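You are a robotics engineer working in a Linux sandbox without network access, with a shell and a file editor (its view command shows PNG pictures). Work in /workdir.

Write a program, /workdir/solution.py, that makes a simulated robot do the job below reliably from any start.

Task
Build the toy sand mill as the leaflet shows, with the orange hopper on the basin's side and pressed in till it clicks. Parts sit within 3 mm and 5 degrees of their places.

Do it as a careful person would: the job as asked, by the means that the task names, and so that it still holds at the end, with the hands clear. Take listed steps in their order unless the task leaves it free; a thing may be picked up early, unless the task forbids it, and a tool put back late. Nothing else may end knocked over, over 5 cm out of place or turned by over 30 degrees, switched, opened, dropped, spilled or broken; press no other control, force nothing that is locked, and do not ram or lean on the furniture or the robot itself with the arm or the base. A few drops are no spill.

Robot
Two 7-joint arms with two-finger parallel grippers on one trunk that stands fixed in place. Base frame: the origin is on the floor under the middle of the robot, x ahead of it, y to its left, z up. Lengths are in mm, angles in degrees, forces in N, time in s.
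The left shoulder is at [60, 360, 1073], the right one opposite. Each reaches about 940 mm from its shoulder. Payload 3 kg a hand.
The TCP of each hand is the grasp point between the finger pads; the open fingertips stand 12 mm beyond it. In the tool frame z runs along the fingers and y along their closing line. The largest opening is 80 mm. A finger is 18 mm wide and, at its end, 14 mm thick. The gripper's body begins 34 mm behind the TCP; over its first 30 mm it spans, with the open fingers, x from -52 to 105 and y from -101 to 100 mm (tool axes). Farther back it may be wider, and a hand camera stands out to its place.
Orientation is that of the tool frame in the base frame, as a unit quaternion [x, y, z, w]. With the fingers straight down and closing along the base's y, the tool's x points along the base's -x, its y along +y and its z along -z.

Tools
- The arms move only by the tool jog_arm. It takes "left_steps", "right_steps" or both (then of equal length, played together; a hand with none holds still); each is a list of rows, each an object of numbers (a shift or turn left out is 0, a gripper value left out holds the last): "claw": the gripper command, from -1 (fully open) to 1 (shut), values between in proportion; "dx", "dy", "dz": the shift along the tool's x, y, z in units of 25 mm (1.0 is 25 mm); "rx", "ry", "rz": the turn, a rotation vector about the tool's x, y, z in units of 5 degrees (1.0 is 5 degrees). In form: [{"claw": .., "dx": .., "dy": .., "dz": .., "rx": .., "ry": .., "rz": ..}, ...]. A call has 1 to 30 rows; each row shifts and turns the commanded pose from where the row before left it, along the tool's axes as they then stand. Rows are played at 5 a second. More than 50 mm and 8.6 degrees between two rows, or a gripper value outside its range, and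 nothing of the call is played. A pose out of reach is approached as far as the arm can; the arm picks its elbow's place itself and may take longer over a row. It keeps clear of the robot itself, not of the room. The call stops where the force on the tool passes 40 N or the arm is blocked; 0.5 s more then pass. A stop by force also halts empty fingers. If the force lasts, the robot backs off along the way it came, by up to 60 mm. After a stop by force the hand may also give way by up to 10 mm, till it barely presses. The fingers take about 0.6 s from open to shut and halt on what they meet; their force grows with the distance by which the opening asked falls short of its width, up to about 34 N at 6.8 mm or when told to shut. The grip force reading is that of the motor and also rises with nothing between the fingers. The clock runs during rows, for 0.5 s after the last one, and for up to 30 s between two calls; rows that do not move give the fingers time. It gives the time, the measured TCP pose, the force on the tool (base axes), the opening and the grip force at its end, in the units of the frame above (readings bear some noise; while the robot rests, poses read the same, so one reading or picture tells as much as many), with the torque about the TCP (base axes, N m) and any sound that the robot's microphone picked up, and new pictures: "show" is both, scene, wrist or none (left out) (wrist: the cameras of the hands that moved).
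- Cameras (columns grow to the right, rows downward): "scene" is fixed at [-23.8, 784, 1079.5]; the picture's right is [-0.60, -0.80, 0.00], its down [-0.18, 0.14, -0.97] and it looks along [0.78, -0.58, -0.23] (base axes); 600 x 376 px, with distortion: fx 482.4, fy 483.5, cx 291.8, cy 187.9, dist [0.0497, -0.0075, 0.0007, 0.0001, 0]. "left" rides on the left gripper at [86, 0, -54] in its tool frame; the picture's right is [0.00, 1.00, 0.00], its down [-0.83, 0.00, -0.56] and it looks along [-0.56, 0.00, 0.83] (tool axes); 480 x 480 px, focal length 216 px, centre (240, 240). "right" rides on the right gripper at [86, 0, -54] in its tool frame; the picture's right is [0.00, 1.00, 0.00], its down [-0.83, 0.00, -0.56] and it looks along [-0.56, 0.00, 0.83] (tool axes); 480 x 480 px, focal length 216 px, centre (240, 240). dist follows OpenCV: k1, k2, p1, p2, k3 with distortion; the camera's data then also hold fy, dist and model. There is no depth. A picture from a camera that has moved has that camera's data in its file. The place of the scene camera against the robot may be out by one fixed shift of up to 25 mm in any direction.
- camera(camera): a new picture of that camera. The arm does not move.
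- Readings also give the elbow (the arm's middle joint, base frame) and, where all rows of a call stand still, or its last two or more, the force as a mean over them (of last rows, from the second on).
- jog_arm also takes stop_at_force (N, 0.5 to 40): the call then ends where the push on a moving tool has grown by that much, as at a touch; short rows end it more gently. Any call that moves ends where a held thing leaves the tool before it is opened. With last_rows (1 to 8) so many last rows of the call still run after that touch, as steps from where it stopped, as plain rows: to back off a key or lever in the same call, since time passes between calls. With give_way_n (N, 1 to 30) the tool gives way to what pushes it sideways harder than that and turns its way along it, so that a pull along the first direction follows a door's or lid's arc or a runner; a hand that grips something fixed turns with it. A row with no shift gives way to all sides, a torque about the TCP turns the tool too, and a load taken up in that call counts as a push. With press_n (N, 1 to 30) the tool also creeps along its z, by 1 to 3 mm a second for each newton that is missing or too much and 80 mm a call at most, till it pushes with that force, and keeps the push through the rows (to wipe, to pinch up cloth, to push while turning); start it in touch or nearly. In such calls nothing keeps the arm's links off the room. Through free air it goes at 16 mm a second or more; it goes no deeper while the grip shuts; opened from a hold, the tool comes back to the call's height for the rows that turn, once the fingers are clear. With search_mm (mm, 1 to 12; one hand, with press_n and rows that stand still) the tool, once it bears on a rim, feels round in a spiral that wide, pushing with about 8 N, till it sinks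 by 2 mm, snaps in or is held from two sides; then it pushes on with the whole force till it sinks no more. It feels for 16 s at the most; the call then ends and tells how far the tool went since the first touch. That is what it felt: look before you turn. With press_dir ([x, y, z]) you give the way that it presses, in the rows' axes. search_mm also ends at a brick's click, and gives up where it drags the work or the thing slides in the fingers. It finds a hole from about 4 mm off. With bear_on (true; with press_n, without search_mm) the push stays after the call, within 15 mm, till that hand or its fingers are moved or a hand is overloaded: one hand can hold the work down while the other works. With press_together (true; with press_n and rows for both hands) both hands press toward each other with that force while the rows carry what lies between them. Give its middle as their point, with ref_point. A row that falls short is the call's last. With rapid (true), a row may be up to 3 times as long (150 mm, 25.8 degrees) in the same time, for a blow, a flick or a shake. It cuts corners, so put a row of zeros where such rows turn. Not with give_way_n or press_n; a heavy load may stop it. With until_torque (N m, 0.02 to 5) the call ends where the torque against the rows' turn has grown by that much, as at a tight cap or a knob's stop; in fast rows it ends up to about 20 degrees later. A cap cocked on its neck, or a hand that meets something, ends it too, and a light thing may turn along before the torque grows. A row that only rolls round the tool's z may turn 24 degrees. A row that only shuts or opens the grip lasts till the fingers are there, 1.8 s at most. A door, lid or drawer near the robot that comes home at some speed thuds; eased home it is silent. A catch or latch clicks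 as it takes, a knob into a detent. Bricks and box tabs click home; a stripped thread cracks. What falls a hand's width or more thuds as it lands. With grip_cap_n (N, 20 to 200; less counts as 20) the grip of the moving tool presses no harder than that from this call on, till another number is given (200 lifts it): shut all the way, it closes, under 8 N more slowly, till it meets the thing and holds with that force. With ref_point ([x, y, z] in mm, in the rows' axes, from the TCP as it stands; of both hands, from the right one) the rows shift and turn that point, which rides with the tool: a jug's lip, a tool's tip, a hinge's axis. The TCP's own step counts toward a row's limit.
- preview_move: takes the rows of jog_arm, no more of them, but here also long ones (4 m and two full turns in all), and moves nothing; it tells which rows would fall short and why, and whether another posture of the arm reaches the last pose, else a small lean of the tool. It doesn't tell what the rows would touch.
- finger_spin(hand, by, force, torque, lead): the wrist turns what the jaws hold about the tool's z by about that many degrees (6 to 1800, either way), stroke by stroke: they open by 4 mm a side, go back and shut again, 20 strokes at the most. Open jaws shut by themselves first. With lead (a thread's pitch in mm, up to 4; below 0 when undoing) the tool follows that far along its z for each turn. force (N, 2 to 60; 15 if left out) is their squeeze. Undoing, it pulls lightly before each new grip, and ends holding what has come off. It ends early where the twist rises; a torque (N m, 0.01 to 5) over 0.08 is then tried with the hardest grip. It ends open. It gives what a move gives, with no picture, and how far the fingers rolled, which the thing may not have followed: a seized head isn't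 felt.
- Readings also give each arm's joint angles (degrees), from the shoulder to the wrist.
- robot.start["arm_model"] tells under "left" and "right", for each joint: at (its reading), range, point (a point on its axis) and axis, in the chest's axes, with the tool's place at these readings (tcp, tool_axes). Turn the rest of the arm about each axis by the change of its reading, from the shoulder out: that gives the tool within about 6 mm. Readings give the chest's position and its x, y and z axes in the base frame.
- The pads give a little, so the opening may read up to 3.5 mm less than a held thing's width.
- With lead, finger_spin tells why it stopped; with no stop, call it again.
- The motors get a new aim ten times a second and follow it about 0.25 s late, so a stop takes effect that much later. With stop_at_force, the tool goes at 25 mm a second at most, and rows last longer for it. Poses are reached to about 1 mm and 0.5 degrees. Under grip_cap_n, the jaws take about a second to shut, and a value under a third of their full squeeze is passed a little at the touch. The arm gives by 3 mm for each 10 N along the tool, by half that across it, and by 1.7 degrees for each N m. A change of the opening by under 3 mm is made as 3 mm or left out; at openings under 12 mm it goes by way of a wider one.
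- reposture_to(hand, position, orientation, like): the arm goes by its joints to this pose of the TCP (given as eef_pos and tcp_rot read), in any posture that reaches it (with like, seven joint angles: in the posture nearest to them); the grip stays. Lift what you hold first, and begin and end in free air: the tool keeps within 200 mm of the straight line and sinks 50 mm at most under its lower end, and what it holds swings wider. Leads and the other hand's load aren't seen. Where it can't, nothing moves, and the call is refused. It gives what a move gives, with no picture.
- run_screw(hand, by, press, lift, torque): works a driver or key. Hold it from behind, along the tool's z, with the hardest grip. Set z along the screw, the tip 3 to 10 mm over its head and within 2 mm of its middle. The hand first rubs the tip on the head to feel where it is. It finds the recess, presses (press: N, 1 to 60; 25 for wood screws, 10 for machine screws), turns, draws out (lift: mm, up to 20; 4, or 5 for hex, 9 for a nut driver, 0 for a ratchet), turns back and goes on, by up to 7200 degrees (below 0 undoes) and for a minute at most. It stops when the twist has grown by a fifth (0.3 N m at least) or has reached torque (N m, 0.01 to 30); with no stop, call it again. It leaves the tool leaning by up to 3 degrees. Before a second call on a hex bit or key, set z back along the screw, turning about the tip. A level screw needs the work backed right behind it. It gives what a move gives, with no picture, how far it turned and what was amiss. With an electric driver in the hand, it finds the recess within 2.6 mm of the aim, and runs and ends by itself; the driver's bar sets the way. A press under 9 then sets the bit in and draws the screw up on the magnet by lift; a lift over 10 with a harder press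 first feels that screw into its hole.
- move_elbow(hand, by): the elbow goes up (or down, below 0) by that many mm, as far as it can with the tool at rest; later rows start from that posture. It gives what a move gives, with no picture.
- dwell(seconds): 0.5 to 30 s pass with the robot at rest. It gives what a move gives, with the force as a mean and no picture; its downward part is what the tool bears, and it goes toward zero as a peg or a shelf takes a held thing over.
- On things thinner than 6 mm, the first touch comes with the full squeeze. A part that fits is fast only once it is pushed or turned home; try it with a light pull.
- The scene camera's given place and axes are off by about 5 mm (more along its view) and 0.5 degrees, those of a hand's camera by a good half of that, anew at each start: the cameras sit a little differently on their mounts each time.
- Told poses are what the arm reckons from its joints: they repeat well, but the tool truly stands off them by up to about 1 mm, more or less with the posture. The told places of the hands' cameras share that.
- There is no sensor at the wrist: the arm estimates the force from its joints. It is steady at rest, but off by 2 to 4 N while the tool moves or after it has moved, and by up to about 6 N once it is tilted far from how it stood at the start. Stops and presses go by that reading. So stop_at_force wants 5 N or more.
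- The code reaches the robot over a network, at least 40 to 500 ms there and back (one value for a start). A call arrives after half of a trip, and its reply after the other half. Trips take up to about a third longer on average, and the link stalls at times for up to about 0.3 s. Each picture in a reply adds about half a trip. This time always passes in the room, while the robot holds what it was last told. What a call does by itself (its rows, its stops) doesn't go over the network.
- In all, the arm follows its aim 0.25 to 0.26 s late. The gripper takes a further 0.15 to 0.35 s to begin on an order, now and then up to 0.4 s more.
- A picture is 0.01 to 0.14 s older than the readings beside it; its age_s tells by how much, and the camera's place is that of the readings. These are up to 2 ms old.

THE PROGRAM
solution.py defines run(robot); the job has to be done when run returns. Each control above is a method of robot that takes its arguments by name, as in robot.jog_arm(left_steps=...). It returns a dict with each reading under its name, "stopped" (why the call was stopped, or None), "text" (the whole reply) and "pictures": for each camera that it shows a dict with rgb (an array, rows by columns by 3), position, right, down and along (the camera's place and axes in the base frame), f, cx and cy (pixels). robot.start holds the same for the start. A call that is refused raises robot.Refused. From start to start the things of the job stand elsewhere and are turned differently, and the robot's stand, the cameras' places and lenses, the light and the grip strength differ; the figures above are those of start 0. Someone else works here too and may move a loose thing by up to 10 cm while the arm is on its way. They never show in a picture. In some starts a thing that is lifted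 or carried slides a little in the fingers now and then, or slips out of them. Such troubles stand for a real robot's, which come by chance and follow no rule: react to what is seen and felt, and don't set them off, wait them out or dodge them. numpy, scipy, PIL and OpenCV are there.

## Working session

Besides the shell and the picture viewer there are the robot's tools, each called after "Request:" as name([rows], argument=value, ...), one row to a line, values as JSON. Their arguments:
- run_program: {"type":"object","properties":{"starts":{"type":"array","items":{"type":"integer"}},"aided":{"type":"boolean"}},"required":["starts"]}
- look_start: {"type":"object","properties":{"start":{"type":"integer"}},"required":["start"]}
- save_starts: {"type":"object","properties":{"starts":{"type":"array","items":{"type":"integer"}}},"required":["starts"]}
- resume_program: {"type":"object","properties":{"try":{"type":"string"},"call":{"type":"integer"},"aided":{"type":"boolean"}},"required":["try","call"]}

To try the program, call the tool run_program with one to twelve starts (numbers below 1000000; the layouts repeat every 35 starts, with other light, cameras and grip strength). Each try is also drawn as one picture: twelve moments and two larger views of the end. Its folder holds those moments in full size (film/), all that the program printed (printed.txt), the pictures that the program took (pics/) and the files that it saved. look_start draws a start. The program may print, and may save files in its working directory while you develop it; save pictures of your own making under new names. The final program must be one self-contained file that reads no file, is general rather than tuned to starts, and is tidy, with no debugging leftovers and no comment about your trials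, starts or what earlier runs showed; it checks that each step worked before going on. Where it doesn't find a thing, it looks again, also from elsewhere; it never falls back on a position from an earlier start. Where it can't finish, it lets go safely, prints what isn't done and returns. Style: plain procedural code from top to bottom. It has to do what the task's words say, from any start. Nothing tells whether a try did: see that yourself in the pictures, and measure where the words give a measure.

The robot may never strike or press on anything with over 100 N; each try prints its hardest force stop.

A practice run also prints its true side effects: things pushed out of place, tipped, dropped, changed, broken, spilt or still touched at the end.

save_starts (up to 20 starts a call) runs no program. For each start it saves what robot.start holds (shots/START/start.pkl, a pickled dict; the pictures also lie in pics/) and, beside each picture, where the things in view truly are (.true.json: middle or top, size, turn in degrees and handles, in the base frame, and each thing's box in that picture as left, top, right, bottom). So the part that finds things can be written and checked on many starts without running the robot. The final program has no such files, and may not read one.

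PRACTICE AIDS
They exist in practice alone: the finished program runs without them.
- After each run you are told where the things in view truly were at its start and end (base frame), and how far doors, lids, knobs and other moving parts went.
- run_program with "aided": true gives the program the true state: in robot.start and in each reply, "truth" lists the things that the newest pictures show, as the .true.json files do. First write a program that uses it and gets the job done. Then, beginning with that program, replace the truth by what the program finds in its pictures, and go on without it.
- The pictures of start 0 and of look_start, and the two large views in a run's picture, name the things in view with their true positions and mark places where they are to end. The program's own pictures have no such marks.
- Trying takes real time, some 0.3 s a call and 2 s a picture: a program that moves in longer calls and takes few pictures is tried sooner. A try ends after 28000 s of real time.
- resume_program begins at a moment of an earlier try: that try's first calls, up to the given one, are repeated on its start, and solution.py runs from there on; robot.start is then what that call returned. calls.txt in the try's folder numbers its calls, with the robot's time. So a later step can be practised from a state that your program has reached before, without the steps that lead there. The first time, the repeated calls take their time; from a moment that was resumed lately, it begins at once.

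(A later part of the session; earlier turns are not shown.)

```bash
    dark = 1 - ramp(value, 0.38 * level, 0.1 * level)
    ground = np.where((plain > 0.5) & (dark < 0.5), value, level).clip(0, 255).astype(np.uint8)
    ground = cv2.resize(cv2.medianBlur(ground[::6, ::6].copy(), 27), value.shape[::-1])
    bright = ramp(value / (ground + 1.0), 1.12, 0.07) * (1 - ramp(saturation, 0.17, 0.05))
    maps += [dark * (1 - ramp(chroma, 20, 6)), plain * (1 - dark), bright]
    return (np.array(maps) * 255).astype(np.uint8)


def project(view, points):
    seen = carry(inverse(view["camera"]), points)
    return seen[..., :2] / np.maximum(seen[..., 2:], 1) * view["f"] + view["centre"]


def sample(image, pixels):
    if not len(pixels):
        return np.zeros(pixels.shape[:-1] + image.shape[2:])
    grid = pixels.astype(np.float32).reshape(len(pixels), -1, 2).clip(-9, 9999)
    values = cv2.remap(image, grid, None, cv2.INTER_LINEAR, borderMode=cv2.BORDER_REPLICATE)
    return values.reshape(pixels.shape[:-1] + image.shape[2:])


def mount_view(view, mount):
    """Places a view's camera and masks what its own hand covers."""
    view["camera"] = view["tool"] @ mount
    free = np.zeros(view["rgb"].shape[:2], np.uint8)
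    free[3:int(project(view, carry(view["tool"], [0, 0, -24]))[1]), 3:-3] = 255
    for side, corners in itertools.product((1, -1), FINGER_OUTLINE):
        pixels = project(view, carry(view["tool"], (corners + [0, view["width"] / 2, 0]) * [1, side, 1]))
        cv2.fillConvexPoly(free, cv2.convexHull(pixels.round().astype(np.int32)), 0)
    view["free"] = free


def make_view(world, hand, picture):
    told = shift(*picture["position"])
    told[:3, :3] = Rotation.from_matrix(np.c_[picture["right"], picture["down"], picture["along"]]).as_matrix()
    rgb = cv2.GaussianBlur((picture["rgb"] / world["cast"][hand]).astype(np.float32), (0, 0), 0.7)
    view = {"hand": hand, "tool": told @ inverse(nominal_mount(hand)), "width": world["reading"][hand + "_width"],
            "rgb": rgb, "maps": colour_maps(rgb), "f": picture["f"],
            "centre": np.array([picture["cx"], picture["cy"]]) - 0.5}
    mount_view(view, world["mount"][hand])
    return view


def look(world, hand):
    return make_view(world, hand, world["robot"].camera(camera=hand)["pictures"][hand])


def colour_cast(picture):
    """A camera's colour cast, from the white gripper body at the picture's foot."""
    body = np.median(picture["rgb"][-50:].reshape(-1, 3), axis=0) * [1.02, 1, 0.97]
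    return body / body.mean()


# ---------------------------------------------------------------- fitting shapes to pictures

def first_hit(thing, eye, points):
    """Where the rays from the eye through the points enter a thing: 1 at the point, infinite for a miss."""
    form, back = shape(thing["kind"]), inverse(thing["pose"])
    eye = carry(back, eye)
    rays = carry(back, points) - eye
    hit = np.full(len(rays), np.inf)
    to_middle = form["middle"] - eye
    near = to_middle @ to_middle - (unit(rays) @ to_middle) ** 2 < form["radius"] ** 2
    if near.any():
        normals = form["planes"][:, :3]
        rate = rays[near] @ normals.T + 1e-9
        cross = -(normals @ eye + form["planes"][:, 3] + 0.2) / rate
        enter = np.maximum.reduceat(np.where(rate < 0, cross, 0), form["first"], axis=1)
        leave = np.minimum.reduceat(np.where(rate > 0, cross, np.inf), form["first"], axis=1)
        hit[near] = np.where(enter < leave, enter, np.inf).min(axis=1)
    return hit


def in_sight(world, view, thing, points):
    """Which of a thing's points are in the picture and hidden by nothing."""
    seen = sample(view["free"], project(view, points)) > 250
    for other in [thing, *others_than(world, thing)]:
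        if seen.any():
            seen[seen] = first_hit(other, view["camera"][:3, 3], points[seen]) > 0.995
    return seen


def others_than(world, *things):
    return [other for other in world["things"]
            if not other["lost"] and all(other is not thing for thing in things)]


def visible_edges(world, view, thing):
    """A thing's edge points in sight: place, pixel, outward normal, colour, and whether on its outline."""
    form, pose, eye = shape(thing["kind"]), thing["pose"], view["camera"][:3, 3]
    to_eye = unit(carry(inverse(pose), eye) - form["edge"])
    a, b = np.sum(to_eye * form["face_a"], axis=1), np.sum(to_eye * form["face_b"], axis=1)
    grazed = (a > 0) != (b > 0)
    chosen = np.flatnonzero(grazed | (form["sharp"] & (a > 0.12) & (b > 0.12)))
    chosen = chosen[in_sight(world, view, thing, carry(pose, form["edge"][chosen]))]
    edge = form["edge"][chosen]
    pixels = project(view, carry(pose, edge))
    normals = unit(project(view, carry(pose, edge + 0.2 * form["along"][chosen])) - pixels)[:, ::-1] * [1, -1]
    outward = project(view, carry(pose, edge + 0.2 * (form["face_a"] + form["face_b"])[chosen])) - pixels
    normals *= np.where(np.sum(outward * normals, axis=1) < 0, -1, 1)[:, None]
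    misses = [np.isinf(first_hit(thing, eye, carry(view["camera"], np.c_[
        (pixels + aside * normals - view["centre"]) / view["f"], np.ones(len(pixels))]))) for aside in (2, 3, -3)]
    outer = grazed[chosen] & misses[0]
    keep = outer | ~(misses[1] | misses[2])
    return carry(pose, edge[keep]), pixels[keep], normals[keep], form["edge_colour"][chosen[keep]], outer[keep]


def cross_sections(pixels, normals, reach):
    return pixels[:, None] + np.arange(-reach - 2, reach + 2.1, 0.5)[:, None] * normals[:, None]


def strongest_steps(view, sections, normals, gate, reach):
    """The offset in pixels of the best step in colour along each section, and a weight for it."""
    aside = 0.7 * (normals[:, ::-1] * [1, -1])[:, None]
    profile = (sample(view["rgb"], sections - aside) + sample(view["rgb"], sections + aside)) / 2
    slope = norm(profile[:, 5:-3] - profile[:, 3:-5])
    peak = np.zeros(slope.shape, bool)
    peak[:, 1:-1] = (slope[:, 1:-1] >= slope[:, :-2]) & (slope[:, 1:-1] > slope[:, 2:])
    offsets = np.arange(-reach, reach + 0.1, 0.5)
    best = np.argmax(np.sqrt(slope) * gate * peak * np.exp(-0.5 * (offsets / reach) ** 2), axis=1)
    rows, best = np.arange(len(best)), best.clip(1, len(offsets) - 2)
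    before, at, after = slope[rows, best - 1], slope[rows, best], slope[rows, best + 1]
    fine = np.clip(0.25 * (after - before) / np.maximum(2 * at - before - after, 1e-6), -0.5, 0.5)
    return offsets[best] + fine, ramp(at * gate[rows, best] * peak[rows, best], 8, 5)


def match_edges(world, view, thing, reach):
    """Pairs a thing's edge points with the picture's edges up to reach pixels away."""
    points, pixels, normals, colours, outer = visible_edges(world, view, thing)
    sections = cross_sections(pixels, normals, reach)
    share = np.zeros(sections.shape[:2])
    for colour in np.unique(colours):
        share[colours == colour] = sample(view["maps"][colour], sections[colours == colour]) / 255
    inside, outside = share[:, :-8], share[:, 8:]
    gate = np.where((outer & (colours != WHITE))[:, None], inside * (1.05 - outside), np.maximum(inside, outside))
    gate = gate * (sample(view["free"], sections[:, 4:-4]) > 250)
    offsets, weights = strongest_steps(view, sections, normals, gate, reach)
    return {"points": points, "normals": normals, "offsets": offsets, "weights": weights, "outer": outer}


def match_pads(view, reach):
    marks = np.vstack([(PAD_MARKS + [0, view["width"] / 2, 0, 0, 0, 0]) * [1, side, 1, 1, side, 1]
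                       for side in (1, -1)])
    points = carry(view["tool"], marks[:, :3])
    pixels = project(view, points)
    normals = unit(project(view, carry(view["tool"], marks[:, :3] + 0.2 * marks[:, 3:])) - pixels)
    along = np.where(marks[:, 4:5] == 0, [0, 1, 0], np.where(marks[:, :1] == 9, [0, 0, 1], [1, 0, 0]))
    tangents = unit(project(view, carry(view["tool"], marks[:, :3] + 0.2 * along)) - pixels)
    normals = unit(normals - tangents * np.sum(normals * tangents, axis=1)[:, None])
    sections = cross_sections(pixels, normals, reach)
    light = sample(view["rgb"], sections).mean(axis=2) + 10
    gate = ramp(light[:, 8:] / light[:, :-8], 1.6, 0.4) * (1 - ramp(light[:, :-8], 100, 25))
    offsets, weights = strongest_steps(view, sections, normals, gate, reach)
    return {"points": points, "normals": normals, "offsets": offsets, "weights": weights}


def sensitivity(view, match, frame):
    """How many pixels each matched point moves along its normal for a twist of it in the given frame."""
    seen = carry(inverse(view["camera"]), match["points"])
    depthwise = -np.sum(match["normals"] * seen[:, :2], axis=1) / seen[:, 2]
    slope = np.c_[match["normals"], depthwise] * view["f"] / seen[:, 2:] @ view["camera"][:3, :3].T @ frame[:3, :3]
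    return np.c_[slope, np.cross(carry(inverse(frame), match["points"]), slope)]


def improved(twists, slack, terms, reach):
    """One robust least-squares step for twists that are each expected to stay within their slack.

    A term is a match with the rows of the twists that it depends on and its sensitivity to them.
    """
    normal = np.diag(1 / slack.ravel() ** 2)
    pull = -normal @ twists.ravel()
    for match, rows, slopes in terms:
        columns = (6 * np.array(rows)[:, None] + np.arange(6)).ravel()
        weighted = slopes.T * match["weights"] / (1 + (3 * match["offsets"] / reach) ** 2)
        normal[np.ix_(columns, columns)] += weighted @ slopes
        pull[columns] += weighted @ match["offsets"]
    return twists + np.linalg.solve(normal, pull).reshape(twists.shape)


def slack_of(x, y, z, about_x, about_y, about_z):
    return np.array([x, y, z, *np.radians([about_x, about_y, about_z])])


ON_TABLE = slack_of(10, 10, 0.5, 0.1, 0.1, 15)
LYING = slack_of(10, 10, 1.5, 4, 4, 15)


def fit(world, things, views, slack, reaches=(6, 4, 3, 2, 2), frame=None):
    """Moves things, as one body, onto their edges in the views."""
    frame = shift(*middle_of(things[0])) if frame is None else frame
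    before = [inverse(frame) @ thing["pose"] for thing in things]
    motion = np.zeros(6)
    for reach in reaches:
        matches = [(view, match_edges(world, view, thing, reach)) for view in views for thing in things]
        terms = [(match, [0], sensitivity(view, match, frame @ shift(*motion[:3]))) for view, match in matches]
        motion = improved(motion, slack, terms, reach)
        for thing, pose in zip(things, before):
            thing["pose"] = frame @ twist(motion) @ pose


def calibrate(world, views, reaches):
    """Fits the cameras' mounts to the finger pads and to the parts found so far, and the table's height."""
    things = [thing for thing in others_than(world) if thing["kind"] not in ("leaflet", "ball")]
    slack = np.array([slack_of(3, 3, 3, 0.25, 0.25, 0.25)] * 2 + [slack_of(0.01, 0.01, 15, 1e-4, 1e-4, 1e-4)]
                     + [slack_of(0.35, 0.35, 0.35, 0.06, 0.06, 0.06)] * len(views)
                     + [slack_of(10, 10, 0.1, 0.05, 0.05, 10)] * len(things))
    twists = np.zeros(slack.shape)
    table, frames = world["table"], [shift(*thing["pose"][:3, 3]) for thing in things]
    before = [inverse(frame) @ thing["pose"] for frame, thing in zip(frames, things)]
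    for k, hand in enumerate(HANDS):
        error = inverse(nominal_mount(hand)) @ world["mount"][hand]
        twists[k] = *error[:3, 3], *rotvec(error)
    for reach in reaches:
        terms = []
        for v, view in enumerate(views, 3):
            k = HANDS.index(view["hand"])
            mount_view(view, world["mount"][view["hand"]])
            match = match_pads(view, reach)
            terms.append((match, [k], -sensitivity(view, match, view["camera"])))
            view["camera"] = view["tool"] @ twist(twists[v]) @ world["mount"][view["hand"]]
            for t, (thing, frame) in enumerate(zip(things, frames), 3 + len(views)):
                if gap(frame, view["camera"])[0] < 520:
                    match = match_edges(world, view, thing, reach)
                    own = sensitivity(view, match, frame)
                    slopes = np.c_[-sensitivity(view, match, view["camera"]), own,
                                   -sensitivity(view, match, view["tool"]), own]
                    terms.append((match, [k, 2, v, t], slopes))
        twists = improved(twists, slack, terms, reach)
        world["mount"] = {hand: nominal_mount(hand) @ twist(twists[k]) for k, hand in enumerate(HANDS)}
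        for motion, thing, frame, pose in zip(twists[3 + len(views):], things, frames, before):
            thing["pose"] = raised(frame @ twist(motion) @ pose, twists[2, 2])
            world["table"] = table + twists[2, 2]
    for view in views:
        mount_view(view, world["mount"][view["hand"]])


def colour_share(world, view, thing):
    """Of a thing's skin in sight, the pixels that have its colour, and all of them."""
    form, pose = shape(thing["kind"]), thing["pose"]
    to_eye = carry(inverse(pose), view["camera"][:3, 3]) - form["skin"]
    area = np.sum(unit(to_eye) * form["normal"], axis=1) * (3 * view["f"] / norm(to_eye)) ** 2
    chosen = np.flatnonzero(area > 0)
    chosen = chosen[in_sight(world, view, thing, carry(pose, form["skin"][chosen]))]
    columns, rows = project(view, carry(pose, form["skin"][chosen])).round().astype(int).T
    return np.array([area[chosen] @ view["maps"][form["skin_colour"][chosen], rows, columns] / 255,
                     area[chosen].sum()])


def likeness(world, thing, views):
    """How well the views bear a thing out, from 0 to 1, by its edges and its colour; and the pixels in sight."""
    coloured, pixels = sum(colour_share(world, view, thing) for view in views)
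    found, expected = 0.0, 3.0
    for view in views:
        match = match_edges(world, view, thing, 3)
        counts = np.where(match["outer"], 1, 0.7 if thing["kind"] == "bridge" else 0.2)
        found += counts @ (match["weights"] * (1 - ramp(np.abs(match["offsets"]), 1.3, 0.6)))
        expected += counts.sum()
    return found / expected * min(1.0, coloured / (0.7 * pixels + 1)), pixels


E
cat > src/30_find.py <<'E'
# ---------------------------------------------------------------- finding things

CELL = 4
WORKSPACE = (280, -720, 1240, 900)
CONVINCING = 0.5


def evidence(views, colour, height, area):
    """A map of a level plane, indexed by x and y: how much the views agree that it has a colour there."""
    size = (int((area[3] - area[1]) / CELL), int((area[2] - area[0]) / CELL))
    plane = np.array([[0, CELL, area[0]], [CELL, 0, area[1]], [0, 0, height], [0, 0, 1]], float)
    x, y = area[0] + CELL * np.arange(size[1])[:, None], area[1] + CELL * np.arange(size[0])
    votes, voters = np.zeros(size[::-1], np.float32), np.full(size[::-1], 0.3, np.float32)
    for view in views:
        lens = np.array([[view["f"], 0, view["centre"][0]], [0, view["f"], view["centre"][1]], [0, 0, 1]])
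        to_pixels = lens @ (inverse(view["camera"]) @ plane)[:3]
        if "tinted" not in view:
            view["tinted"] = view["maps"][:BLACK].max(axis=0)
        own, tinted, free = (
            cv2.warpPerspective(image, to_pixels, size, flags=cv2.WARP_INVERSE_MAP | cv2.INTER_LINEAR)
            / np.float32(255) for image in (view["maps"][colour], view["tinted"], view["free"]))
        eye, along = view["camera"][:3, 3], view["camera"][:3, 2]
        ahead = (x - eye[0]) * along[0] + (y - eye[1]) * along[1] + (height - eye[2]) * along[2]
        free *= (ahead > 40) & (ahead < 750)
        votes += free * own
        voters += free * (1 - 0.7 * np.maximum(tinted - own, 0))
    return votes / voters


def probes(kind, rest):
    """Points that tell a resting thing from its surroundings: place, colour and weight."""
    form, random = shape(kind), np.random.default_rng(0)
    points, normals = carry(rest, form["skin"]), form["normal"] @ rest[:3, :3].T
    colours = form["skin_colour"]
    if kind == "bridge":
        colours = np.where((normals[:, 2] > 0.5) & (points[:, 2] > 20), BRIGHT, WHITE)
    used = np.unique(colours[colours != WHITE])
    rows = []
    for colour in used:
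        own = random.permutation(np.flatnonzero(colours == colour))
        around = points[own] + 9 * normals[own]
        if kind in ("bridge", "leaflet"):
            flat = random.normal(size=(len(own), 3))
            around = points[own] + 16 * unit(np.cross(normals[own], flat))
        around = around[norm(around[:, None] - points[own]).min(axis=1) > 6]
        around = around[around[:, 2] > 0]
        for group, weight in ((points[own] - normals[own], 1.0), (around, -0.8)):
            group = group[:72 // len(used)]
            rows += [(point, colour, weight / len(group) / len(used)) for point in group]
    return rows


def sweep(kind, rest, views, table, area, layers, count):
    """The best scores and poses for a thing resting somewhere in the area; layers keeps the evidence."""
    marks = probes(kind, rest)
    points = np.array([point for point, _, _ in marks])
    border = 1 + int(norm(points[:, :2]).max() / CELL)
    maps = []
    for point, colour, _ in marks:
        key = (colour, CELL * round((table + point[2]) / CELL))
        if key not in layers:
            layers[key] = evidence(views, *key, area)
        maps.append(layers[key])
    rows, columns = maps[0].shape
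    maps = [np.pad(layer * np.float32(weight), border) for layer, (_, _, weight) in zip(maps, marks)]
    is_round = kind in ("hopper", "strainer", "ball") and abs(rest[2, 2]) > 0.99
    yaws = [0] if is_round else range(-60, 61, 2) if kind == "leaflet" else range(0, 360, 10)
    scores = np.zeros((len(yaws), rows, columns), np.float32)
    for score, yaw in zip(scores, yaws):
        cells = border + np.round(carry(turn("z", yaw), points)[:, :2] / CELL).astype(int)
        for layer, (i, j) in zip(maps, cells):
            score += layer[i:i + rows, j:j + columns]
    best = []
    for _ in range(count):
        k, i, j = np.unravel_index(scores.argmax(), scores.shape)
        pose = shift(area[0] + CELL * i, area[1] + CELL * j, table) @ turn("z", yaws[k]) @ rest
        best.append((float(scores[k, i, j]), pose))
        alike = np.abs((np.array(yaws) - yaws[k] + 90) % 180 - 90) < 35
        scores[alike, max(i - 6, 0):i + 7, max(j - 6, 0):j + 7] = -1
    return best


def upright(kind):
    return rests(kind)[0] if kind == "wheel" else np.eye(4)


def nearest_views(views, thing, count=5):
    middle = middle_of(thing)
    return sorted(views, key=lambda view: norm(view["camera"][:3, 3] - middle)
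                  + 1000 * (sample(view["free"], project(view, middle[None]))[0] < 250))[:count]


def overlaps(world, thing):
    """Whether a thing would stand inside another one or behind the leaflet's face."""
    points = carry(thing["pose"], shape(thing["kind"])["cloud"])
    for other in others_than(world, thing):
        local = carry(inverse(other["pose"]), points)
        if other["kind"] == "leaflet":
            local = carry(inverse(SHEET), local)
            if np.mean((local[:, 0] > 0) & (np.abs(local[:, 1]) < 220)) > 0.15:
                return True
        elif np.mean(depth_in(shape(other["kind"])["pieces"], local) > -2) > 0.2:
            return True
    return False


def hunt(world, thing, views, area=WORKSPACE, fallen=False):
    """Searches the views for a thing and, where it shows convincingly, sets its pose."""
    kind, layers, trials = thing["kind"], {}, []
    last = thing["pose"]
    for k, rest in enumerate(rests(kind) if fallen else [upright(kind)]):
        found = sweep(kind, rest, views, world["table"], area, layers, 12 if kind == "bridge" else 7)
        for score, pose in found:
            if kind in ("leaflet", "ball"):
                trials.append((CONVINCING + score - 0.2, pose))
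            elif score > max(0.08, 0.4 * found[0][0]):
                centre = shift(*carry(pose, shape(kind)["middle"]))
                for yaw in (0, 180) if kind in ("bridge", "base") or k > 0 else (0,):
                    thing["pose"] = centre @ turn("z", yaw) @ inverse(centre) @ pose
                    if not overlaps(world, thing):
                        near = nearest_views(views, thing)
                        fit(world, [thing], near, LYING if k else ON_TABLE, (6, 5, 4, 3, 2))
                        if not overlaps(world, thing):
                            trials.append((likeness(world, thing, near)[0], thing["pose"]))
    score, pose = max(trials, key=lambda trial: trial[0], default=(0, last))
    thing["lost"] = score < CONVINCING
    thing["pose"] = last if thing["lost"] else pose
    return score


def guess_table(views):
    """The table's height to a few millimetres: that at which the views agree best on the mill's base."""
    top = min(view["camera"][2, 3] for view in views)
    layers = {}
    return max(np.arange(top - 480, top - 200, 8), key=lambda height: sweep(
        "base", np.eye(4), views, height, WORKSPACE, layers, 1)[0][0])


E
cat > src/40_arm.py <<'E'
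# ---------------------------------------------------------------- arms

def forward(arm, joints):
    """For rows of joint angles: the tool's axes and place and each joint's axis and place, from the chest."""
    spin, offset = np.tile(np.eye(3), (len(joints), 1, 1)), np.zeros((len(joints), 3))
    axes, points = [], []
    for k, (axis, point) in enumerate(zip(np.array(arm["axis"]), np.array(arm["point"]))):
        axes.append(spin @ axis)
        points.append(spin @ point + offset)
        spin = spin @ Rotation.from_rotvec(np.radians(joints[:, k:k + 1] - arm["at"][k]) * axis).as_matrix()
        offset = points[-1] - spin @ point
    return (spin @ np.array(arm["tool_axes"]).T, spin @ np.array(arm["tcp"]) + offset,
            np.stack(axes, axis=1), np.stack(points, axis=1))


def shoulder(world, hand):
    return world["chest"] + world["arm"][hand]["point"][0]


def lean_and_roll(world, hand, pose):
    """A tool's lean from the vertical as a rotation vector, and its roll as the last joint would read it."""
    lean = tilted_onto(pose[:3, 2])
    yaw = bearing(-(lean @ pose)[:3, 0]) - bearing(pose[:3, 3] - shoulder(world, hand))
    middle = np.mean(world["arm"][hand]["range"][6])
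    return -rotvec(lean), (SIDE[hand] * yaw - middle + 180) % 360 - 180 + middle


def postures(world, hand, poses):
    """Elbow-up joint angles for tool poses, their strain (infinite out of reach) and the joints' places."""
    arm, poses = world["arm"][hand], np.array(poses)
    low, high = np.array(arm["range"], float).T + [[8], [-8]]
    low[3], low[4], high[4] = 42, -110, 110
    joints = np.tile([0.0, 25, 0, 105, 0, 55, 0], (len(poses), 1))
    out = poses[:, :3, 3] - 200 * poses[:, :3, 2] - shoulder(world, hand)
    heading = np.degrees(np.arctan2(out[:, 1], out[:, 0]))
    yaw = np.degrees(np.arctan2(-poses[:, 1, 0] - poses[:, 0, 1], poses[:, 1, 1] - poses[:, 0, 0]))
    middle = (low[6] + high[6]) / 2
    joints[:, 0] = -SIDE[hand] * heading
    joints[:, 6] = (SIDE[hand] * (yaw - heading) - middle + 180) % 360 - 180 + middle
    moving = [0, 1, 3, 4, 5, 6]
    for _ in range(12):
        spin, place, axes, points = forward(arm, joints)
        turning = Rotation.from_matrix(poses[:, :3, :3] @ spin.transpose(0, 2, 1)).as_rotvec()
        error = np.c_[(poses[:, :3, 3] - world["chest"] - place) / 400, turning]
        slopes = np.concatenate([np.cross(axes, place[:, None] - points) / 400, axes], axis=2)[:, moving]
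        step = np.linalg.solve(slopes @ slopes.transpose(0, 2, 1) + 1e-3 * np.eye(6), slopes @ error[..., None])
        joints[:, moving] += np.degrees(step[..., 0]).clip(-25, 25)
        joints = joints.clip(low, high)
    room = np.minimum(joints - low, high - joints)
    strain = np.sum(np.maximum(1 - room / 20, 0) ** 2, axis=1) + np.maximum(1 - joints[:, 5] / 20, 0) ** 2
    strain[(norm(error) > 0.003) | (joints[:, 5] < 6)] = np.inf
    return joints, strain, points + world["chest"]


def tool_pose(world, hand):
    pose = shift(*world["reading"][hand + "_eef_pos"])
    pose[:3, :3] = Rotation.from_quat(world["reading"][hand + "_tcp_rot"]).as_matrix()
    return pose


def opening_of(world, hand):
    return world["reading"][hand + "_width"]


def jog(world, hand, goals=(), step=40, spin=8, opening=None, still=0, **options):
    """Moves the tool in straight lines through the goals. Returns why it was stopped, or None."""
    marks = [world["aim"][hand]]
    for goal in goals:
        distance, angle = gap(marks[-1], goal)
        count = max(1, int(np.ceil(max(distance / step, angle / spin))))
        marks += [blend(marks[-1], goal, (k + 1) / count) for k in range(count)]
    marks += [marks[-1]] * still
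    rows = []
    for a, b in zip(marks, marks[1:]):
        change = inverse(a) @ b
        numbers = np.r_[change[:3, 3] / 25, np.degrees(rotvec(change)) / 5].round(6)
        rows.append(dict(zip(("dx", "dy", "dz", "rx", "ry", "rz"), numbers.tolist())))
        if opening is not None:
            rows[-1]["claw"] = float(np.clip(1 - opening / 40, -1, 1))
    for first in range(0, len(rows), 30):
        world["reading"] = world["robot"].jog_arm(**{hand + "_steps": rows[first:first + 30]}, **options)
        aim, reached = marks[min(first + 30, len(rows))], tool_pose(world, hand)
        distance, angle = gap(aim, reached)
        # Rows count from the commanded pose, which the readings only tell to about a millimetre.
        on_course = not world["reading"]["stopped"] and distance < 2 and angle < 1
        world["aim"][hand] = blend(aim, reached, 0.3 * bool(len(goals))) if on_course else reached
        if world["reading"]["stopped"]:
            return world["reading"]["stopped"]
    return None


def set_fingers(world, hand, opening):
    jog(world, hand, opening=opening, still=3)


def straighten(world, hand):
    """Brings the elbow back up where turning the tool has let it wander."""
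    pose = world["aim"][hand]
    joints, strain, _ = postures(world, hand, [pose])
    if np.isfinite(strain[0]) and np.abs(joints[0] - world["reading"][hand + "_joint angles"]).max() > 15:
        try:
            world["reading"] = world["robot"].reposture_to(
                hand=hand, position=pose[:3, 3].tolist(), like=joints[0].tolist(),
                orientation=Rotation.from_matrix(pose[:3, :3]).as_quat().tolist())
        except world["robot"].Refused:
            return
        world["aim"][hand] = tool_pose(world, hand) if world["reading"]["stopped"] else pose


def arc(world, hand, start, goal):
    """Poses along a straight line, rolling the tool the way round that the last joint allows."""
    (lean_a, roll_a), (lean_b, roll_b) = lean_and_roll(world, hand, start), lean_and_roll(world, hand, goal)
    swing = angle_between(*unit(np.array([start[:2, 3], goal[:2, 3]]) - shoulder(world, hand)[:2]))
    turning = abs(roll_b - roll_a) + swing + np.degrees(norm(lean_b - lean_a))
    count = max(1, int(np.ceil(max(gap(start, goal)[0] / 30, turning / 7.5))))
    poses = []
    for share in np.arange(1, count) / count:
        place = start[:3, 3] + share * (goal[:3, 3] - start[:3, 3])
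        yaw = bearing(place - shoulder(world, hand)) + SIDE[hand] * (roll_a + share * (roll_b - roll_a))
        poses.append(twist([*place, *(lean_a + share * (lean_b - lean_a))]) @ hand_pose([0, 0, 0], yaw))
    return poses + [goal]


E
cat > dev/survey_test.py <<'E'
def new_world(robot):
    world = {"robot": robot, "reading": robot.start, "arm": robot.start["arm_model"], "table": None,
             "chest": np.array(robot.start["chest position"], float),
             "mount": {hand: nominal_mount(hand) for hand in HANDS},
             "cast": {hand: colour_cast(robot.start["pictures"][hand]) for hand in HANDS}}
    world["aim"] = {hand: tool_pose(world, hand) for hand in HANDS}
    kinds = ["leaflet", "ball", "base", "green", "green", "blue", "blue", "wheel", "wheel", "hopper", "strainer", "flag", "bridge"]
    world["things"] = [{"kind": kind, "pose": np.eye(4), "lost": True} for kind in kinds]
    return world
def run(robot):
    import pickle
    world=new_world(robot); P=[]
    def go(h,pose):
        jog(world,h,arc(world,h,world['aim'][h],pose),still=1); straighten(world,h)
    def shot(h):
        p=robot.camera(camera=h)['pictures'][h]; P.append((h,p))
    z=max(world['aim'][h][2,3] for h in HANDS); z=1060
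    for h in HANDS:
        go(h,hand_pose([480,SIDE[h]*200,z],0,12)); shot(h)
    for h in HANDS:
        go(h,hand_pose([520,SIDE[h]*480,z],-SIDE[h]*35,8)); shot(h)
    z=robot.start['truth'][0]['foot_top_z'][0]+190
    for h in HANDS:
        s=SIDE[h]
        for x,y,yaw,lean in ((470,500,0,14),(470,270,0,14),(480,30,0,14),(640,110,-75,0),(620,280,-170,0),(650,440,-80,0),(650,430,70,0)):
            go(h,hand_pose([x,s*y,z],s*yaw,lean)); shot(h)
        go(h,hand_pose([350,s*480,1100],0))
    pickle.dump((robot.start,P),open('survey.pkl','wb'))
E
cat src/00_head.py src/10_shapes.py src/20_vision.py src/30_find.py src/40_arm.py dev/survey_test.py > solution.py; python3 - <<'E'
exec(open('/workdir/solution.py').read())
import time,pickle,types
np.set_printoptions(suppress=True,precision=2,linewidth=200)
t=time.time()
for k in ['leaflet','ball','base','blue','green','wheel','bridge','hopper','strainer','flag']:
    s=shape(k); print(k,len(s['edge']),len(s['skin']),len(s['cloud']),len(s['planes']),len(probes(k,upright(k))),[(-r[2,:3]).round(2).tolist() for r in rests(k)] if k not in('leaflet','ball','base') else '')
print(time.time()-t)
st=pickle.load(open('shots/0/start.pkl','rb')); w=new_world(types.SimpleNamespace(start=st))
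for h in HANDS: print(postures(w,h,[w['aim'][h],hand_pose([600,200,1000],0),hand_pose([600,0,800],-170*SIDE[h],10)])[:2], lean_and_roll(w,h,hand_pose([600,0,800],-170*SIDE[h],10)))
E
```

```text
/dev/vda        252G  1.8G   80G   3% /
leaflet 1520 6326 1345 116 144 
ball 1224 1271 447 146 144 
base 1130 3407 1160 132 144 
blue 412 767 258 72 144 [[-0.0, -0.0, -1.0], [1.0, -0.0, -0.0], [-0.0, 1.0, -0.0], [-0.0, -0.0, 1.0]]
green 452 1020 337 72 144 [[-0.0, -0.0, -1.0], [1.0, -0.0, -0.0], [-0.0, 1.0, -0.0], [-0.0, -0.0, 1.0]]
wheel 816 1680 551 112 144 [[-0.0, -0.0, -1.0], [0.45, 0.86, 0.26], [0.5, -0.0, 0.87], [-0.23, -0.89, 0.4], [-0.0, 1.0, -0.0]]
bridge 522 2138 791 18 144 [[-0.0, -0.0, -1.0], [-0.82, -0.0, -0.57], [-0.0, -1.0, -0.0], [0.62, -0.78, -0.0], [-0.0, 1.0, -0.0], [-0.0, -0.0, 1.0], [0.88, -0.0, -0.47], [0.62, 0.78, -0.0]]
hopper 1044 968 373 100 144 [[-0.0, -0.0, -1.0], [-0.7, -0.59, -0.41], [-0.0, -0.0, 1.0]]
strainer 596 691 222 98 144 [[-0.0, -0.0, -1.0], [0.51, -0.43, 0.74], [-0.0, -0.0, 1.0]]
flag 565 309 80 41 130 [[-0.0, -0.0, -1.0], [0.11, 0.99, 0.12], [0.31, -0.95, 0.01], [-0.94, 0.31, 0.12], [-0.31, -0.94, 0.12], [-0.8, 0.58, 0.12], [0.31, 0.95, 0.01], [-0.94, -0.31, 0.12], [-0.8, -0.58, 0.12], [0.98, -0.0, -0.22], [0.46, -0.0, 0.89], [-0.99, -0.0, 0.12], [-0.0, -0.0, 1.0]]
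1.2884867191314697
(array([[   7.16,  -24.62,    0.  ,  143.52,   -0.01,   61.1 ,    7.16],
       [  16.52,    7.1 ,    0.  ,  120.57,   -0.  ,   52.33,   16.52],
       [  32.35,   42.35,    0.  ,   96.48,    8.92,   48.94, -143.98]]), array([0., 0., 0.])) (array([-0.03,  0.17, -0.  ]), np.float64(-136.3025825525073))
(array([[  41.65,  -13.98,    0.  ,  134.36,   -0.01,   59.62,   41.65],
       [  46.03,   50.86,    0.  ,   51.47,   -0.  ,   77.67,   46.03],
       [  32.34,   42.32,    0.  ,   96.52,    8.93,   48.93, -143.99]]), array([0.  , 0.28, 0.  ])) (array([ 0.03,  0.17, -0.  ]), np.float64(-136.31728365120333))
```

```bash
cd /workdir && ls && wc -l src/*.py dev/*.py && cat src/00_head.py src/10_shapes.py
```

```text
dev
m.py
pics
runs
shots
solution.py
src
start0
summ.py
summ.txt
   95 src/00_head.py
  209 src/10_shapes.py
  291 src/20_vision.py
  138 src/30_find.py
  123 src/40_arm.py
   39 dev/basic.py
   21 dev/fing.py
   78 dev/fitdims.py
   16 dev/leaf.py
   15 dev/mont.py
   32 dev/rect.py
   70 dev/shapes_param.py
   28 dev/survey_test.py
   90 dev/vis0.py
 1245 total
"""Builds the toy sand mill in the order of its leaflet.

The parts are found by fitting shape models to the hand cameras' pictures. Each one is gripped,
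measured in the fingers, lined up over its place, pushed home and checked before the next one.
Lengths are in mm; a pose is a 4 x 4 matrix in the robot's base frame unless said otherwise.
"""
import functools
import itertools

import cv2
import numpy as np
from scipy.spatial import ConvexHull
from scipy.spatial.transform import Rotation

HANDS = ("left", "right")
SIDE = {"left": 1, "right": -1}
OTHER = {"left": "right", "right": "left"}
UP = np.array([0.0, 0.0, 1.0])


# ---------------------------------------------------------------- poses

def shift(x=0.0, y=0.0, z=0.0):
    pose = np.eye(4)
    pose[:3, 3] = x, y, z
    return pose


def turn(axis, degrees):
    i, j = {"x": (1, 2), "y": (2, 0), "z": (0, 1)}[axis]
    c, s = np.cos(np.radians(degrees)), np.sin(np.radians(degrees))
    pose = np.eye(4)
    pose[i, i], pose[i, j], pose[j, i], pose[j, j] = c, -s, s, c
    return pose


def twist(vector):
    """The pose of a shift followed by a rotation vector in radians."""
    pose = shift(*vector[:3])
    pose[:3, :3] = cv2.Rodrigues(np.array(vector[3:], float))[0]
    return pose


def inverse(pose):
    result = np.eye(4)
    result[:3, :3] = pose[:3, :3].T
    result[:3, 3] = -pose[:3, :3].T @ pose[:3, 3]
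    return result


def carry(pose, points):
    return np.asarray(points, float) @ pose[:3, :3].T + pose[:3, 3]


def rotvec(pose):
    return Rotation.from_matrix(pose[:3, :3]).as_rotvec()


def norm(vectors):
    return np.linalg.norm(vectors, axis=-1)


def unit(vectors):
    return vectors / (norm(vectors)[..., None] + 1e-9)


def bearing(vector):
    return float(np.degrees(np.arctan2(vector[1], vector[0])))


def angle_between(a, b):
    return float(np.degrees(np.arccos(np.clip(a @ b, -1, 1))))


def gap(a, b):
    """The distance and the angle in degrees between two poses."""
    cosine = (np.sum(a[:3, :3] * b[:3, :3]) - 1) / 2
    return float(norm(a[:3, 3] - b[:3, 3])), float(np.degrees(np.arccos(np.clip(cosine, -1, 1))))


def blend(a, b, share):
    pose = a @ twist([0, 0, 0, *(share * rotvec(inverse(a) @ b))])
    pose[:3, 3] = a[:3, 3] + share * (b[:3, 3] - a[:3, 3])
    return pose


def raised(pose, by):
    return shift(z=by) @ pose


def hand_pose(position, yaw, lean=0.0):
    """Fingers down and the camera looking along yaw; lean swings the fingertips that way."""
    return shift(*position) @ turn("z", yaw) @ turn("y", 180 - lean)


# ---------------------------------------------------------------- shapes

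# A colour's lowest and highest hue and its least saturation.
HUES = {"red": (-8, 8, 0.5), "orange": (6, 29, 0.55), "yellow": (31, 57, 0.52), "lime": (59, 82, 0.45),
        "green": (105, 155, 0.36), "blue": (200, 235, 0.4), "purple": (250, 292, 0.33),
        "pink": (-45, -9, 0.3)}
COLOURS = [*HUES, "black", "white", "bright"]
BLACK, WHITE, BRIGHT = range(len(HUES), len(COLOURS))

PEG_X, PEG_Y = 16, 29
FRAME_HEIGHT = {"blue": 60, "green": 84}
PLATE_TOP = 13
BLUE_TOP = PLATE_TOP + FRAME_HEIGHT["blue"]
GREEN_TOP = BLUE_TOP + FRAME_HEIGHT["green"]
BRIDGE_TOP = GREEN_TOP + 52
HOPPER_X, FLAG_X = 22, -34

# The leaflet's steps. Places are in the base's frame: amid its pegs, with x toward the basin.
STEPS = [("blue", shift(0, PEG_Y, PLATE_TOP)), ("blue", shift(0, -PEG_Y, PLATE_TOP)),
         ("wheel", shift(0, 0, BLUE_TOP - 8)),
         ("green", shift(0, PEG_Y, BLUE_TOP)), ("green", shift(0, -PEG_Y, BLUE_TOP)),
         ("wheel", shift(0, 0, GREEN_TOP - 8)),
         ("bridge", shift(0, 0, GREEN_TOP)),
         ("hopper", shift(HOPPER_X, 0, BRIDGE_TOP - 12)),
         ("strainer", shift(HOPPER_X, 0, BRIDGE_TOP + 32)),
         ("flag", shift(FLAG_X, 0, BRIDGE_TOP - 11))]

# The leaflet's sheet and its coloured drawings: colour, to the left of the middle, up the sheet, radius.
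SHEET = turn("y", 28.5)
DRAWINGS = [("yellow", 170, 222, 9), ("yellow", 130, 217, 9), ("blue", 57, 234, 9), ("red", -50, 230, 9),
            ("green", -144, 240, 7), ("red", 151, 141, 10), ("orange", -50, 149, 8),
            ("purple", -150, 142, 8), ("purple", -120, 51, 16), ("yellow", -160, 35, 14),
            ("yellow", -160, 67, 14)]


def box(x0, x1, y0, y1, z0, z1):
    return np.array(list(itertools.product((x0, x1), (y0, y1), (z0, z1))), float)


def ring(radius, z, x=0.0, y=0.0, count=24):
    angles = (np.arange(count) + 0.5) * 2 * np.pi / count
    return np.c_[x + radius * np.cos(angles), y + radius * np.sin(angles), np.full(count, float(z))]


def lathe(profile, x=0.0, y=0.0, count=24):
    return np.vstack([ring(radius, z, x, y, count) for radius, z in profile])


def peg(x, y, z):
    return lathe([(3.9, z), (3.9, z + 10.3), (3.2, z + 11)], x, y, 12)


def basin_outline(inset, z):
    arcs = ring(11.3 - inset, z, count=20)
    return arcs + np.sign(arcs) * [27.4, 38.5, 0] + [76.1, 0, 0]


def slab(outline, half):
    return np.array([(x, y, z) for x, z in outline for y in (-half, half)], float)


def pieces(kind):
    """A thing as coloured convex pieces, each given by its corners, and the rims of its hollows."""
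    if kind == "base":
        basin = np.vstack([basin_outline(0, 18.3), basin_outline(2, 0.5)])
        pegs = [peg(x, y, 12.5) for x in (-PEG_X, PEG_X) for y in (-PEG_Y, PEG_Y)]
        solids = [box(-51.5, 39.2, -49.6, 49.6, 0.5, 12.5), basin, *pegs]
        return [("yellow", solid) for solid in solids], [basin_outline(2.5, 18.3)]
    if kind in FRAME_HEIGHT:
        top = FRAME_HEIGHT[kind] - 0.3
        slot = top - 11.6
        post = slab([(4.4, slot), (25.7, slot), (25.7, top), (5.5, top), (4.4, top - 1.2)], 7.7)
        solids = [box(-25.7, 25.7, -7.7, 7.7, 0.5, slot), post, post * [-1, 1, 1],
                  peg(-PEG_X, 0, top), peg(PEG_X, 0, top)]
        return [(kind, solid) for solid in solids], []
    if kind == "wheel":
        solids = [carry(turn("y", a), box(-37.6, 37.6, -17.4, 17.4, -1.2, 1.2)) for a in (0, 60, 120)]
        for side in (turn("x", 90), turn("x", -90)):
            solids.append(carry(side, lathe([(27, 14.8), (27, 17.9)])))
            solids.append(carry(side, lathe([(5.8, 17.9), (5.8, 20.2)], count=12)))
        axle = carry(turn("x", 90), lathe([(3.7, -35.3), (3.7, 35.3)], count=12))
        return [("red", solid) for solid in solids] + [("white", axle)], []
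    if kind == "bridge":
        leg = box(-26, 26, 21, 37, 0.5, 51.7)
        solids = [box(-52, 46, -21, 21, 38.1, 51.7), leg, leg * [1, -1, 1]]
        return [("white", solid) for solid in solids], [ring(12.5, 51.7, HOPPER_X), ring(10.4, 51.7, FLAG_X)]
    if kind == "hopper":
        solids = [lathe([(11.5, 0.5), (11.5, 12.2)]), lathe([(15.1, 12.2), (27.6, 35.7), (29, 54)], count=36)]
        return [("orange", solid) for solid in solids], [ring(25.8, 54, count=36)]
    if kind == "strainer":
        solids = [lathe([(24.7, 0.5), (24.7, 10.5)]), lathe([(28.8, 10.5), (28.8, 12.7)], count=36),
                  lathe([(7.1, 12.7), (7.1, 32), (5.5, 33.6)], count=16)]
        return [("purple", solid) for solid in solids], [ring(21.9, 12.7, count=36)]
    if kind == "flag":
        return [("black", lathe([(9.7, 0.5), (9.7, 24.8)], count=20)),
                ("black", lathe([(2.3, 24.8), (2.3, 85.2)], count=12)),
                ("pink", slab([(0, 61.3), (0, 84.5), (25.7, 72.9)], 1))], []
    if kind == "ball":
        arc = np.radians(np.arange(-75, 76, 25))
        return [("lime", lathe(zip(33 * np.cos(arc), 37 + 33 * np.sin(arc))))], []
    spots = [(colour, carry(SHEET @ shift(0, y, z) @ turn("y", -90), lathe([(r, 0), (r, 1)], count=8)))
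             for colour, y, z, r in DRAWINGS]
    return [("white", carry(SHEET, box(0, 3, -210, 210, 0, 302))), *spots], []


def depth_in(planes, points):
    """How far points lie inside the nearest of some convex pieces; below zero outside them all."""
    return np.max([-(points @ p[:, :3].T + p[:, 3]).max(axis=1) for p in planes]
                  + [np.full(len(points), -np.inf)], axis=0)


def thinned(points, cell):
    return np.unique(np.round(points / cell), axis=0, return_index=True)[1]


def edge_rows(a, b, face_a, face_b, sharp, colour):
    count = max(1, round(norm(b - a) / 2.5))
    return [[*(a + (k + 0.5) / count * (b - a)), *unit(b - a), *face_a, *face_b, sharp, colour]
            for k in range(count)]


@functools.cache
def shape(kind):
    """A thing's bounding planes, points along its edges and points on its skin."""
    solids, rims = pieces(kind)
    hulls = [ConvexHull(corners) for _, corners in solids]
    planes = [hull.equations[thinned(hull.equations, 0.001)] for hull in hulls]
    random = np.random.default_rng(0)
    edges, skin = [], []
    for k, hull in enumerate(hulls):
        colour, normals, others = COLOURS.index(solids[k][0]), hull.equations[:, :3], planes[:k] + planes[k + 1:]
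        lines, dots = [], []
        for i, triangle in enumerate(hull.points[hull.simplices]):
            for opposite, j in enumerate(hull.neighbors[i]):
                if j > i and normals[i] @ normals[j] < 0.9999:
                    a, b = np.delete(triangle, opposite, axis=0)
                    lines += edge_rows(a, b, normals[i], normals[j], normals[i] @ normals[j] < 0.5, colour)
            area = norm(np.cross(*(triangle[1:] - triangle[0]))) / 2
            count = 1 + int(area / (40 if area > 1e4 else 3))
            dots += [[*p, *normals[i], colour] for p in random.dirichlet(np.ones(3), count) @ triangle]
        lines, dots = np.array(lines), np.array(dots)
        edges += list(lines[depth_in(others, lines[:, :3]) < -0.3])
        skin += list(dots[depth_in(others, dots[:, :3]) < -0.3])
    for rim in rims:
        for a, b in zip(rim, np.roll(rim, 1, axis=0)):
            edges += edge_rows(a, b, UP, UP, True, COLOURS.index(solids[0][0]))
    edges, skin = np.array(edges), random.permutation(np.array(skin))
    skin = skin[thinned(skin[:, :3], 3.5)]
    corners = np.vstack([hull.points for hull in hulls])
    cloud = np.vstack([corners, edges[:, :3], skin[:, :3]])
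    middle = (corners.min(axis=0) + corners.max(axis=0)) / 2
    return {"pieces": planes, "planes": np.vstack(planes), "first": np.cumsum([0, *map(len, planes[:-1])]),
            "edge": edges[:, :3], "along": edges[:, 3:6], "face_a": edges[:, 6:9], "face_b": edges[:, 9:12],
            "sharp": edges[:, 12] > 0, "edge_colour": edges[:, 13].astype(int),
            "skin": skin[:, :3], "normal": skin[:, 3:6], "skin_colour": skin[:, 6].astype(int),
            "cloud": cloud[thinned(cloud, 12 if kind == "leaflet" else 6)], "corners": corners,
            "middle": middle, "half": np.ptp(corners, axis=0) / 2, "radius": norm(corners - middle).max()}


def middle_of(thing):
    return carry(thing["pose"], shape(thing["kind"])["middle"])


def lowest(kind, pose):
    return carry(pose, shape(kind)["corners"])[:, 2].min() - 0.5


def tilted_onto(down):
    """The smallest turn that brings a direction straight down."""
    axis = np.cross(down, -UP) + [1e-6, 0, 0]
    return twist([0, 0, 0, *(axis / norm(axis) * np.radians(angle_between(down, -UP)))])


@functools.cache
def rests(kind):
    """The different ways in which a part can lie on a table at height zero; upright comes first."""
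    corners, centre = shape(kind)["corners"], shape(kind)["skin"].mean(axis=0)
    faces = ConvexHull(corners).equations
    feet = centre - faces[:, :3] * (faces[:, :3] @ centre + faces[:, 3])[:, None]
    found, profiles = [], []
    for down in [-UP, *faces[depth_in([faces], feet) > -0.05, :3]]:
        pose = tilted_onto(down)
        pose = raised(pose, -lowest(kind, pose))
        profile = np.percentile(carry(pose, corners)[:, 2], range(0, 101, 10))
        profile = np.r_[profile, 10 * down[1] * (kind in ("bridge", "flag"))]
        if all(np.abs(profile - other).max() > 3 for other in profiles):
            found.append(pose)
            profiles.append(profile)
    return found


@functools.cache
def symmetries(kind):
    """The turns that leave a part looking the same."""
    if kind in ("hopper", "strainer"):
        return [turn("z", a) for a in range(0, 360, 15)]
    if kind == "wheel":
        return [turn("z", a) @ turn("y", b) for a in (0, 180) for b in range(0, 360, 60)]
    return [np.eye(4), turn("z", 180)] if kind in FRAME_HEIGHT else [np.eye(4)]


def nearest_twin(kind, pose, like):
    """Of the poses that look the same as the given one, the one that is turned most like another."""
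    if kind in ("hopper", "strainer"):
        turned = inverse(pose) @ like
        return pose @ turn("z", bearing([turned[0, 0] + turned[1, 1], turned[1, 0] - turned[0, 1]]))
    return min((pose @ twin for twin in symmetries(kind)), key=lambda twin: gap(twin, like)[1])
```

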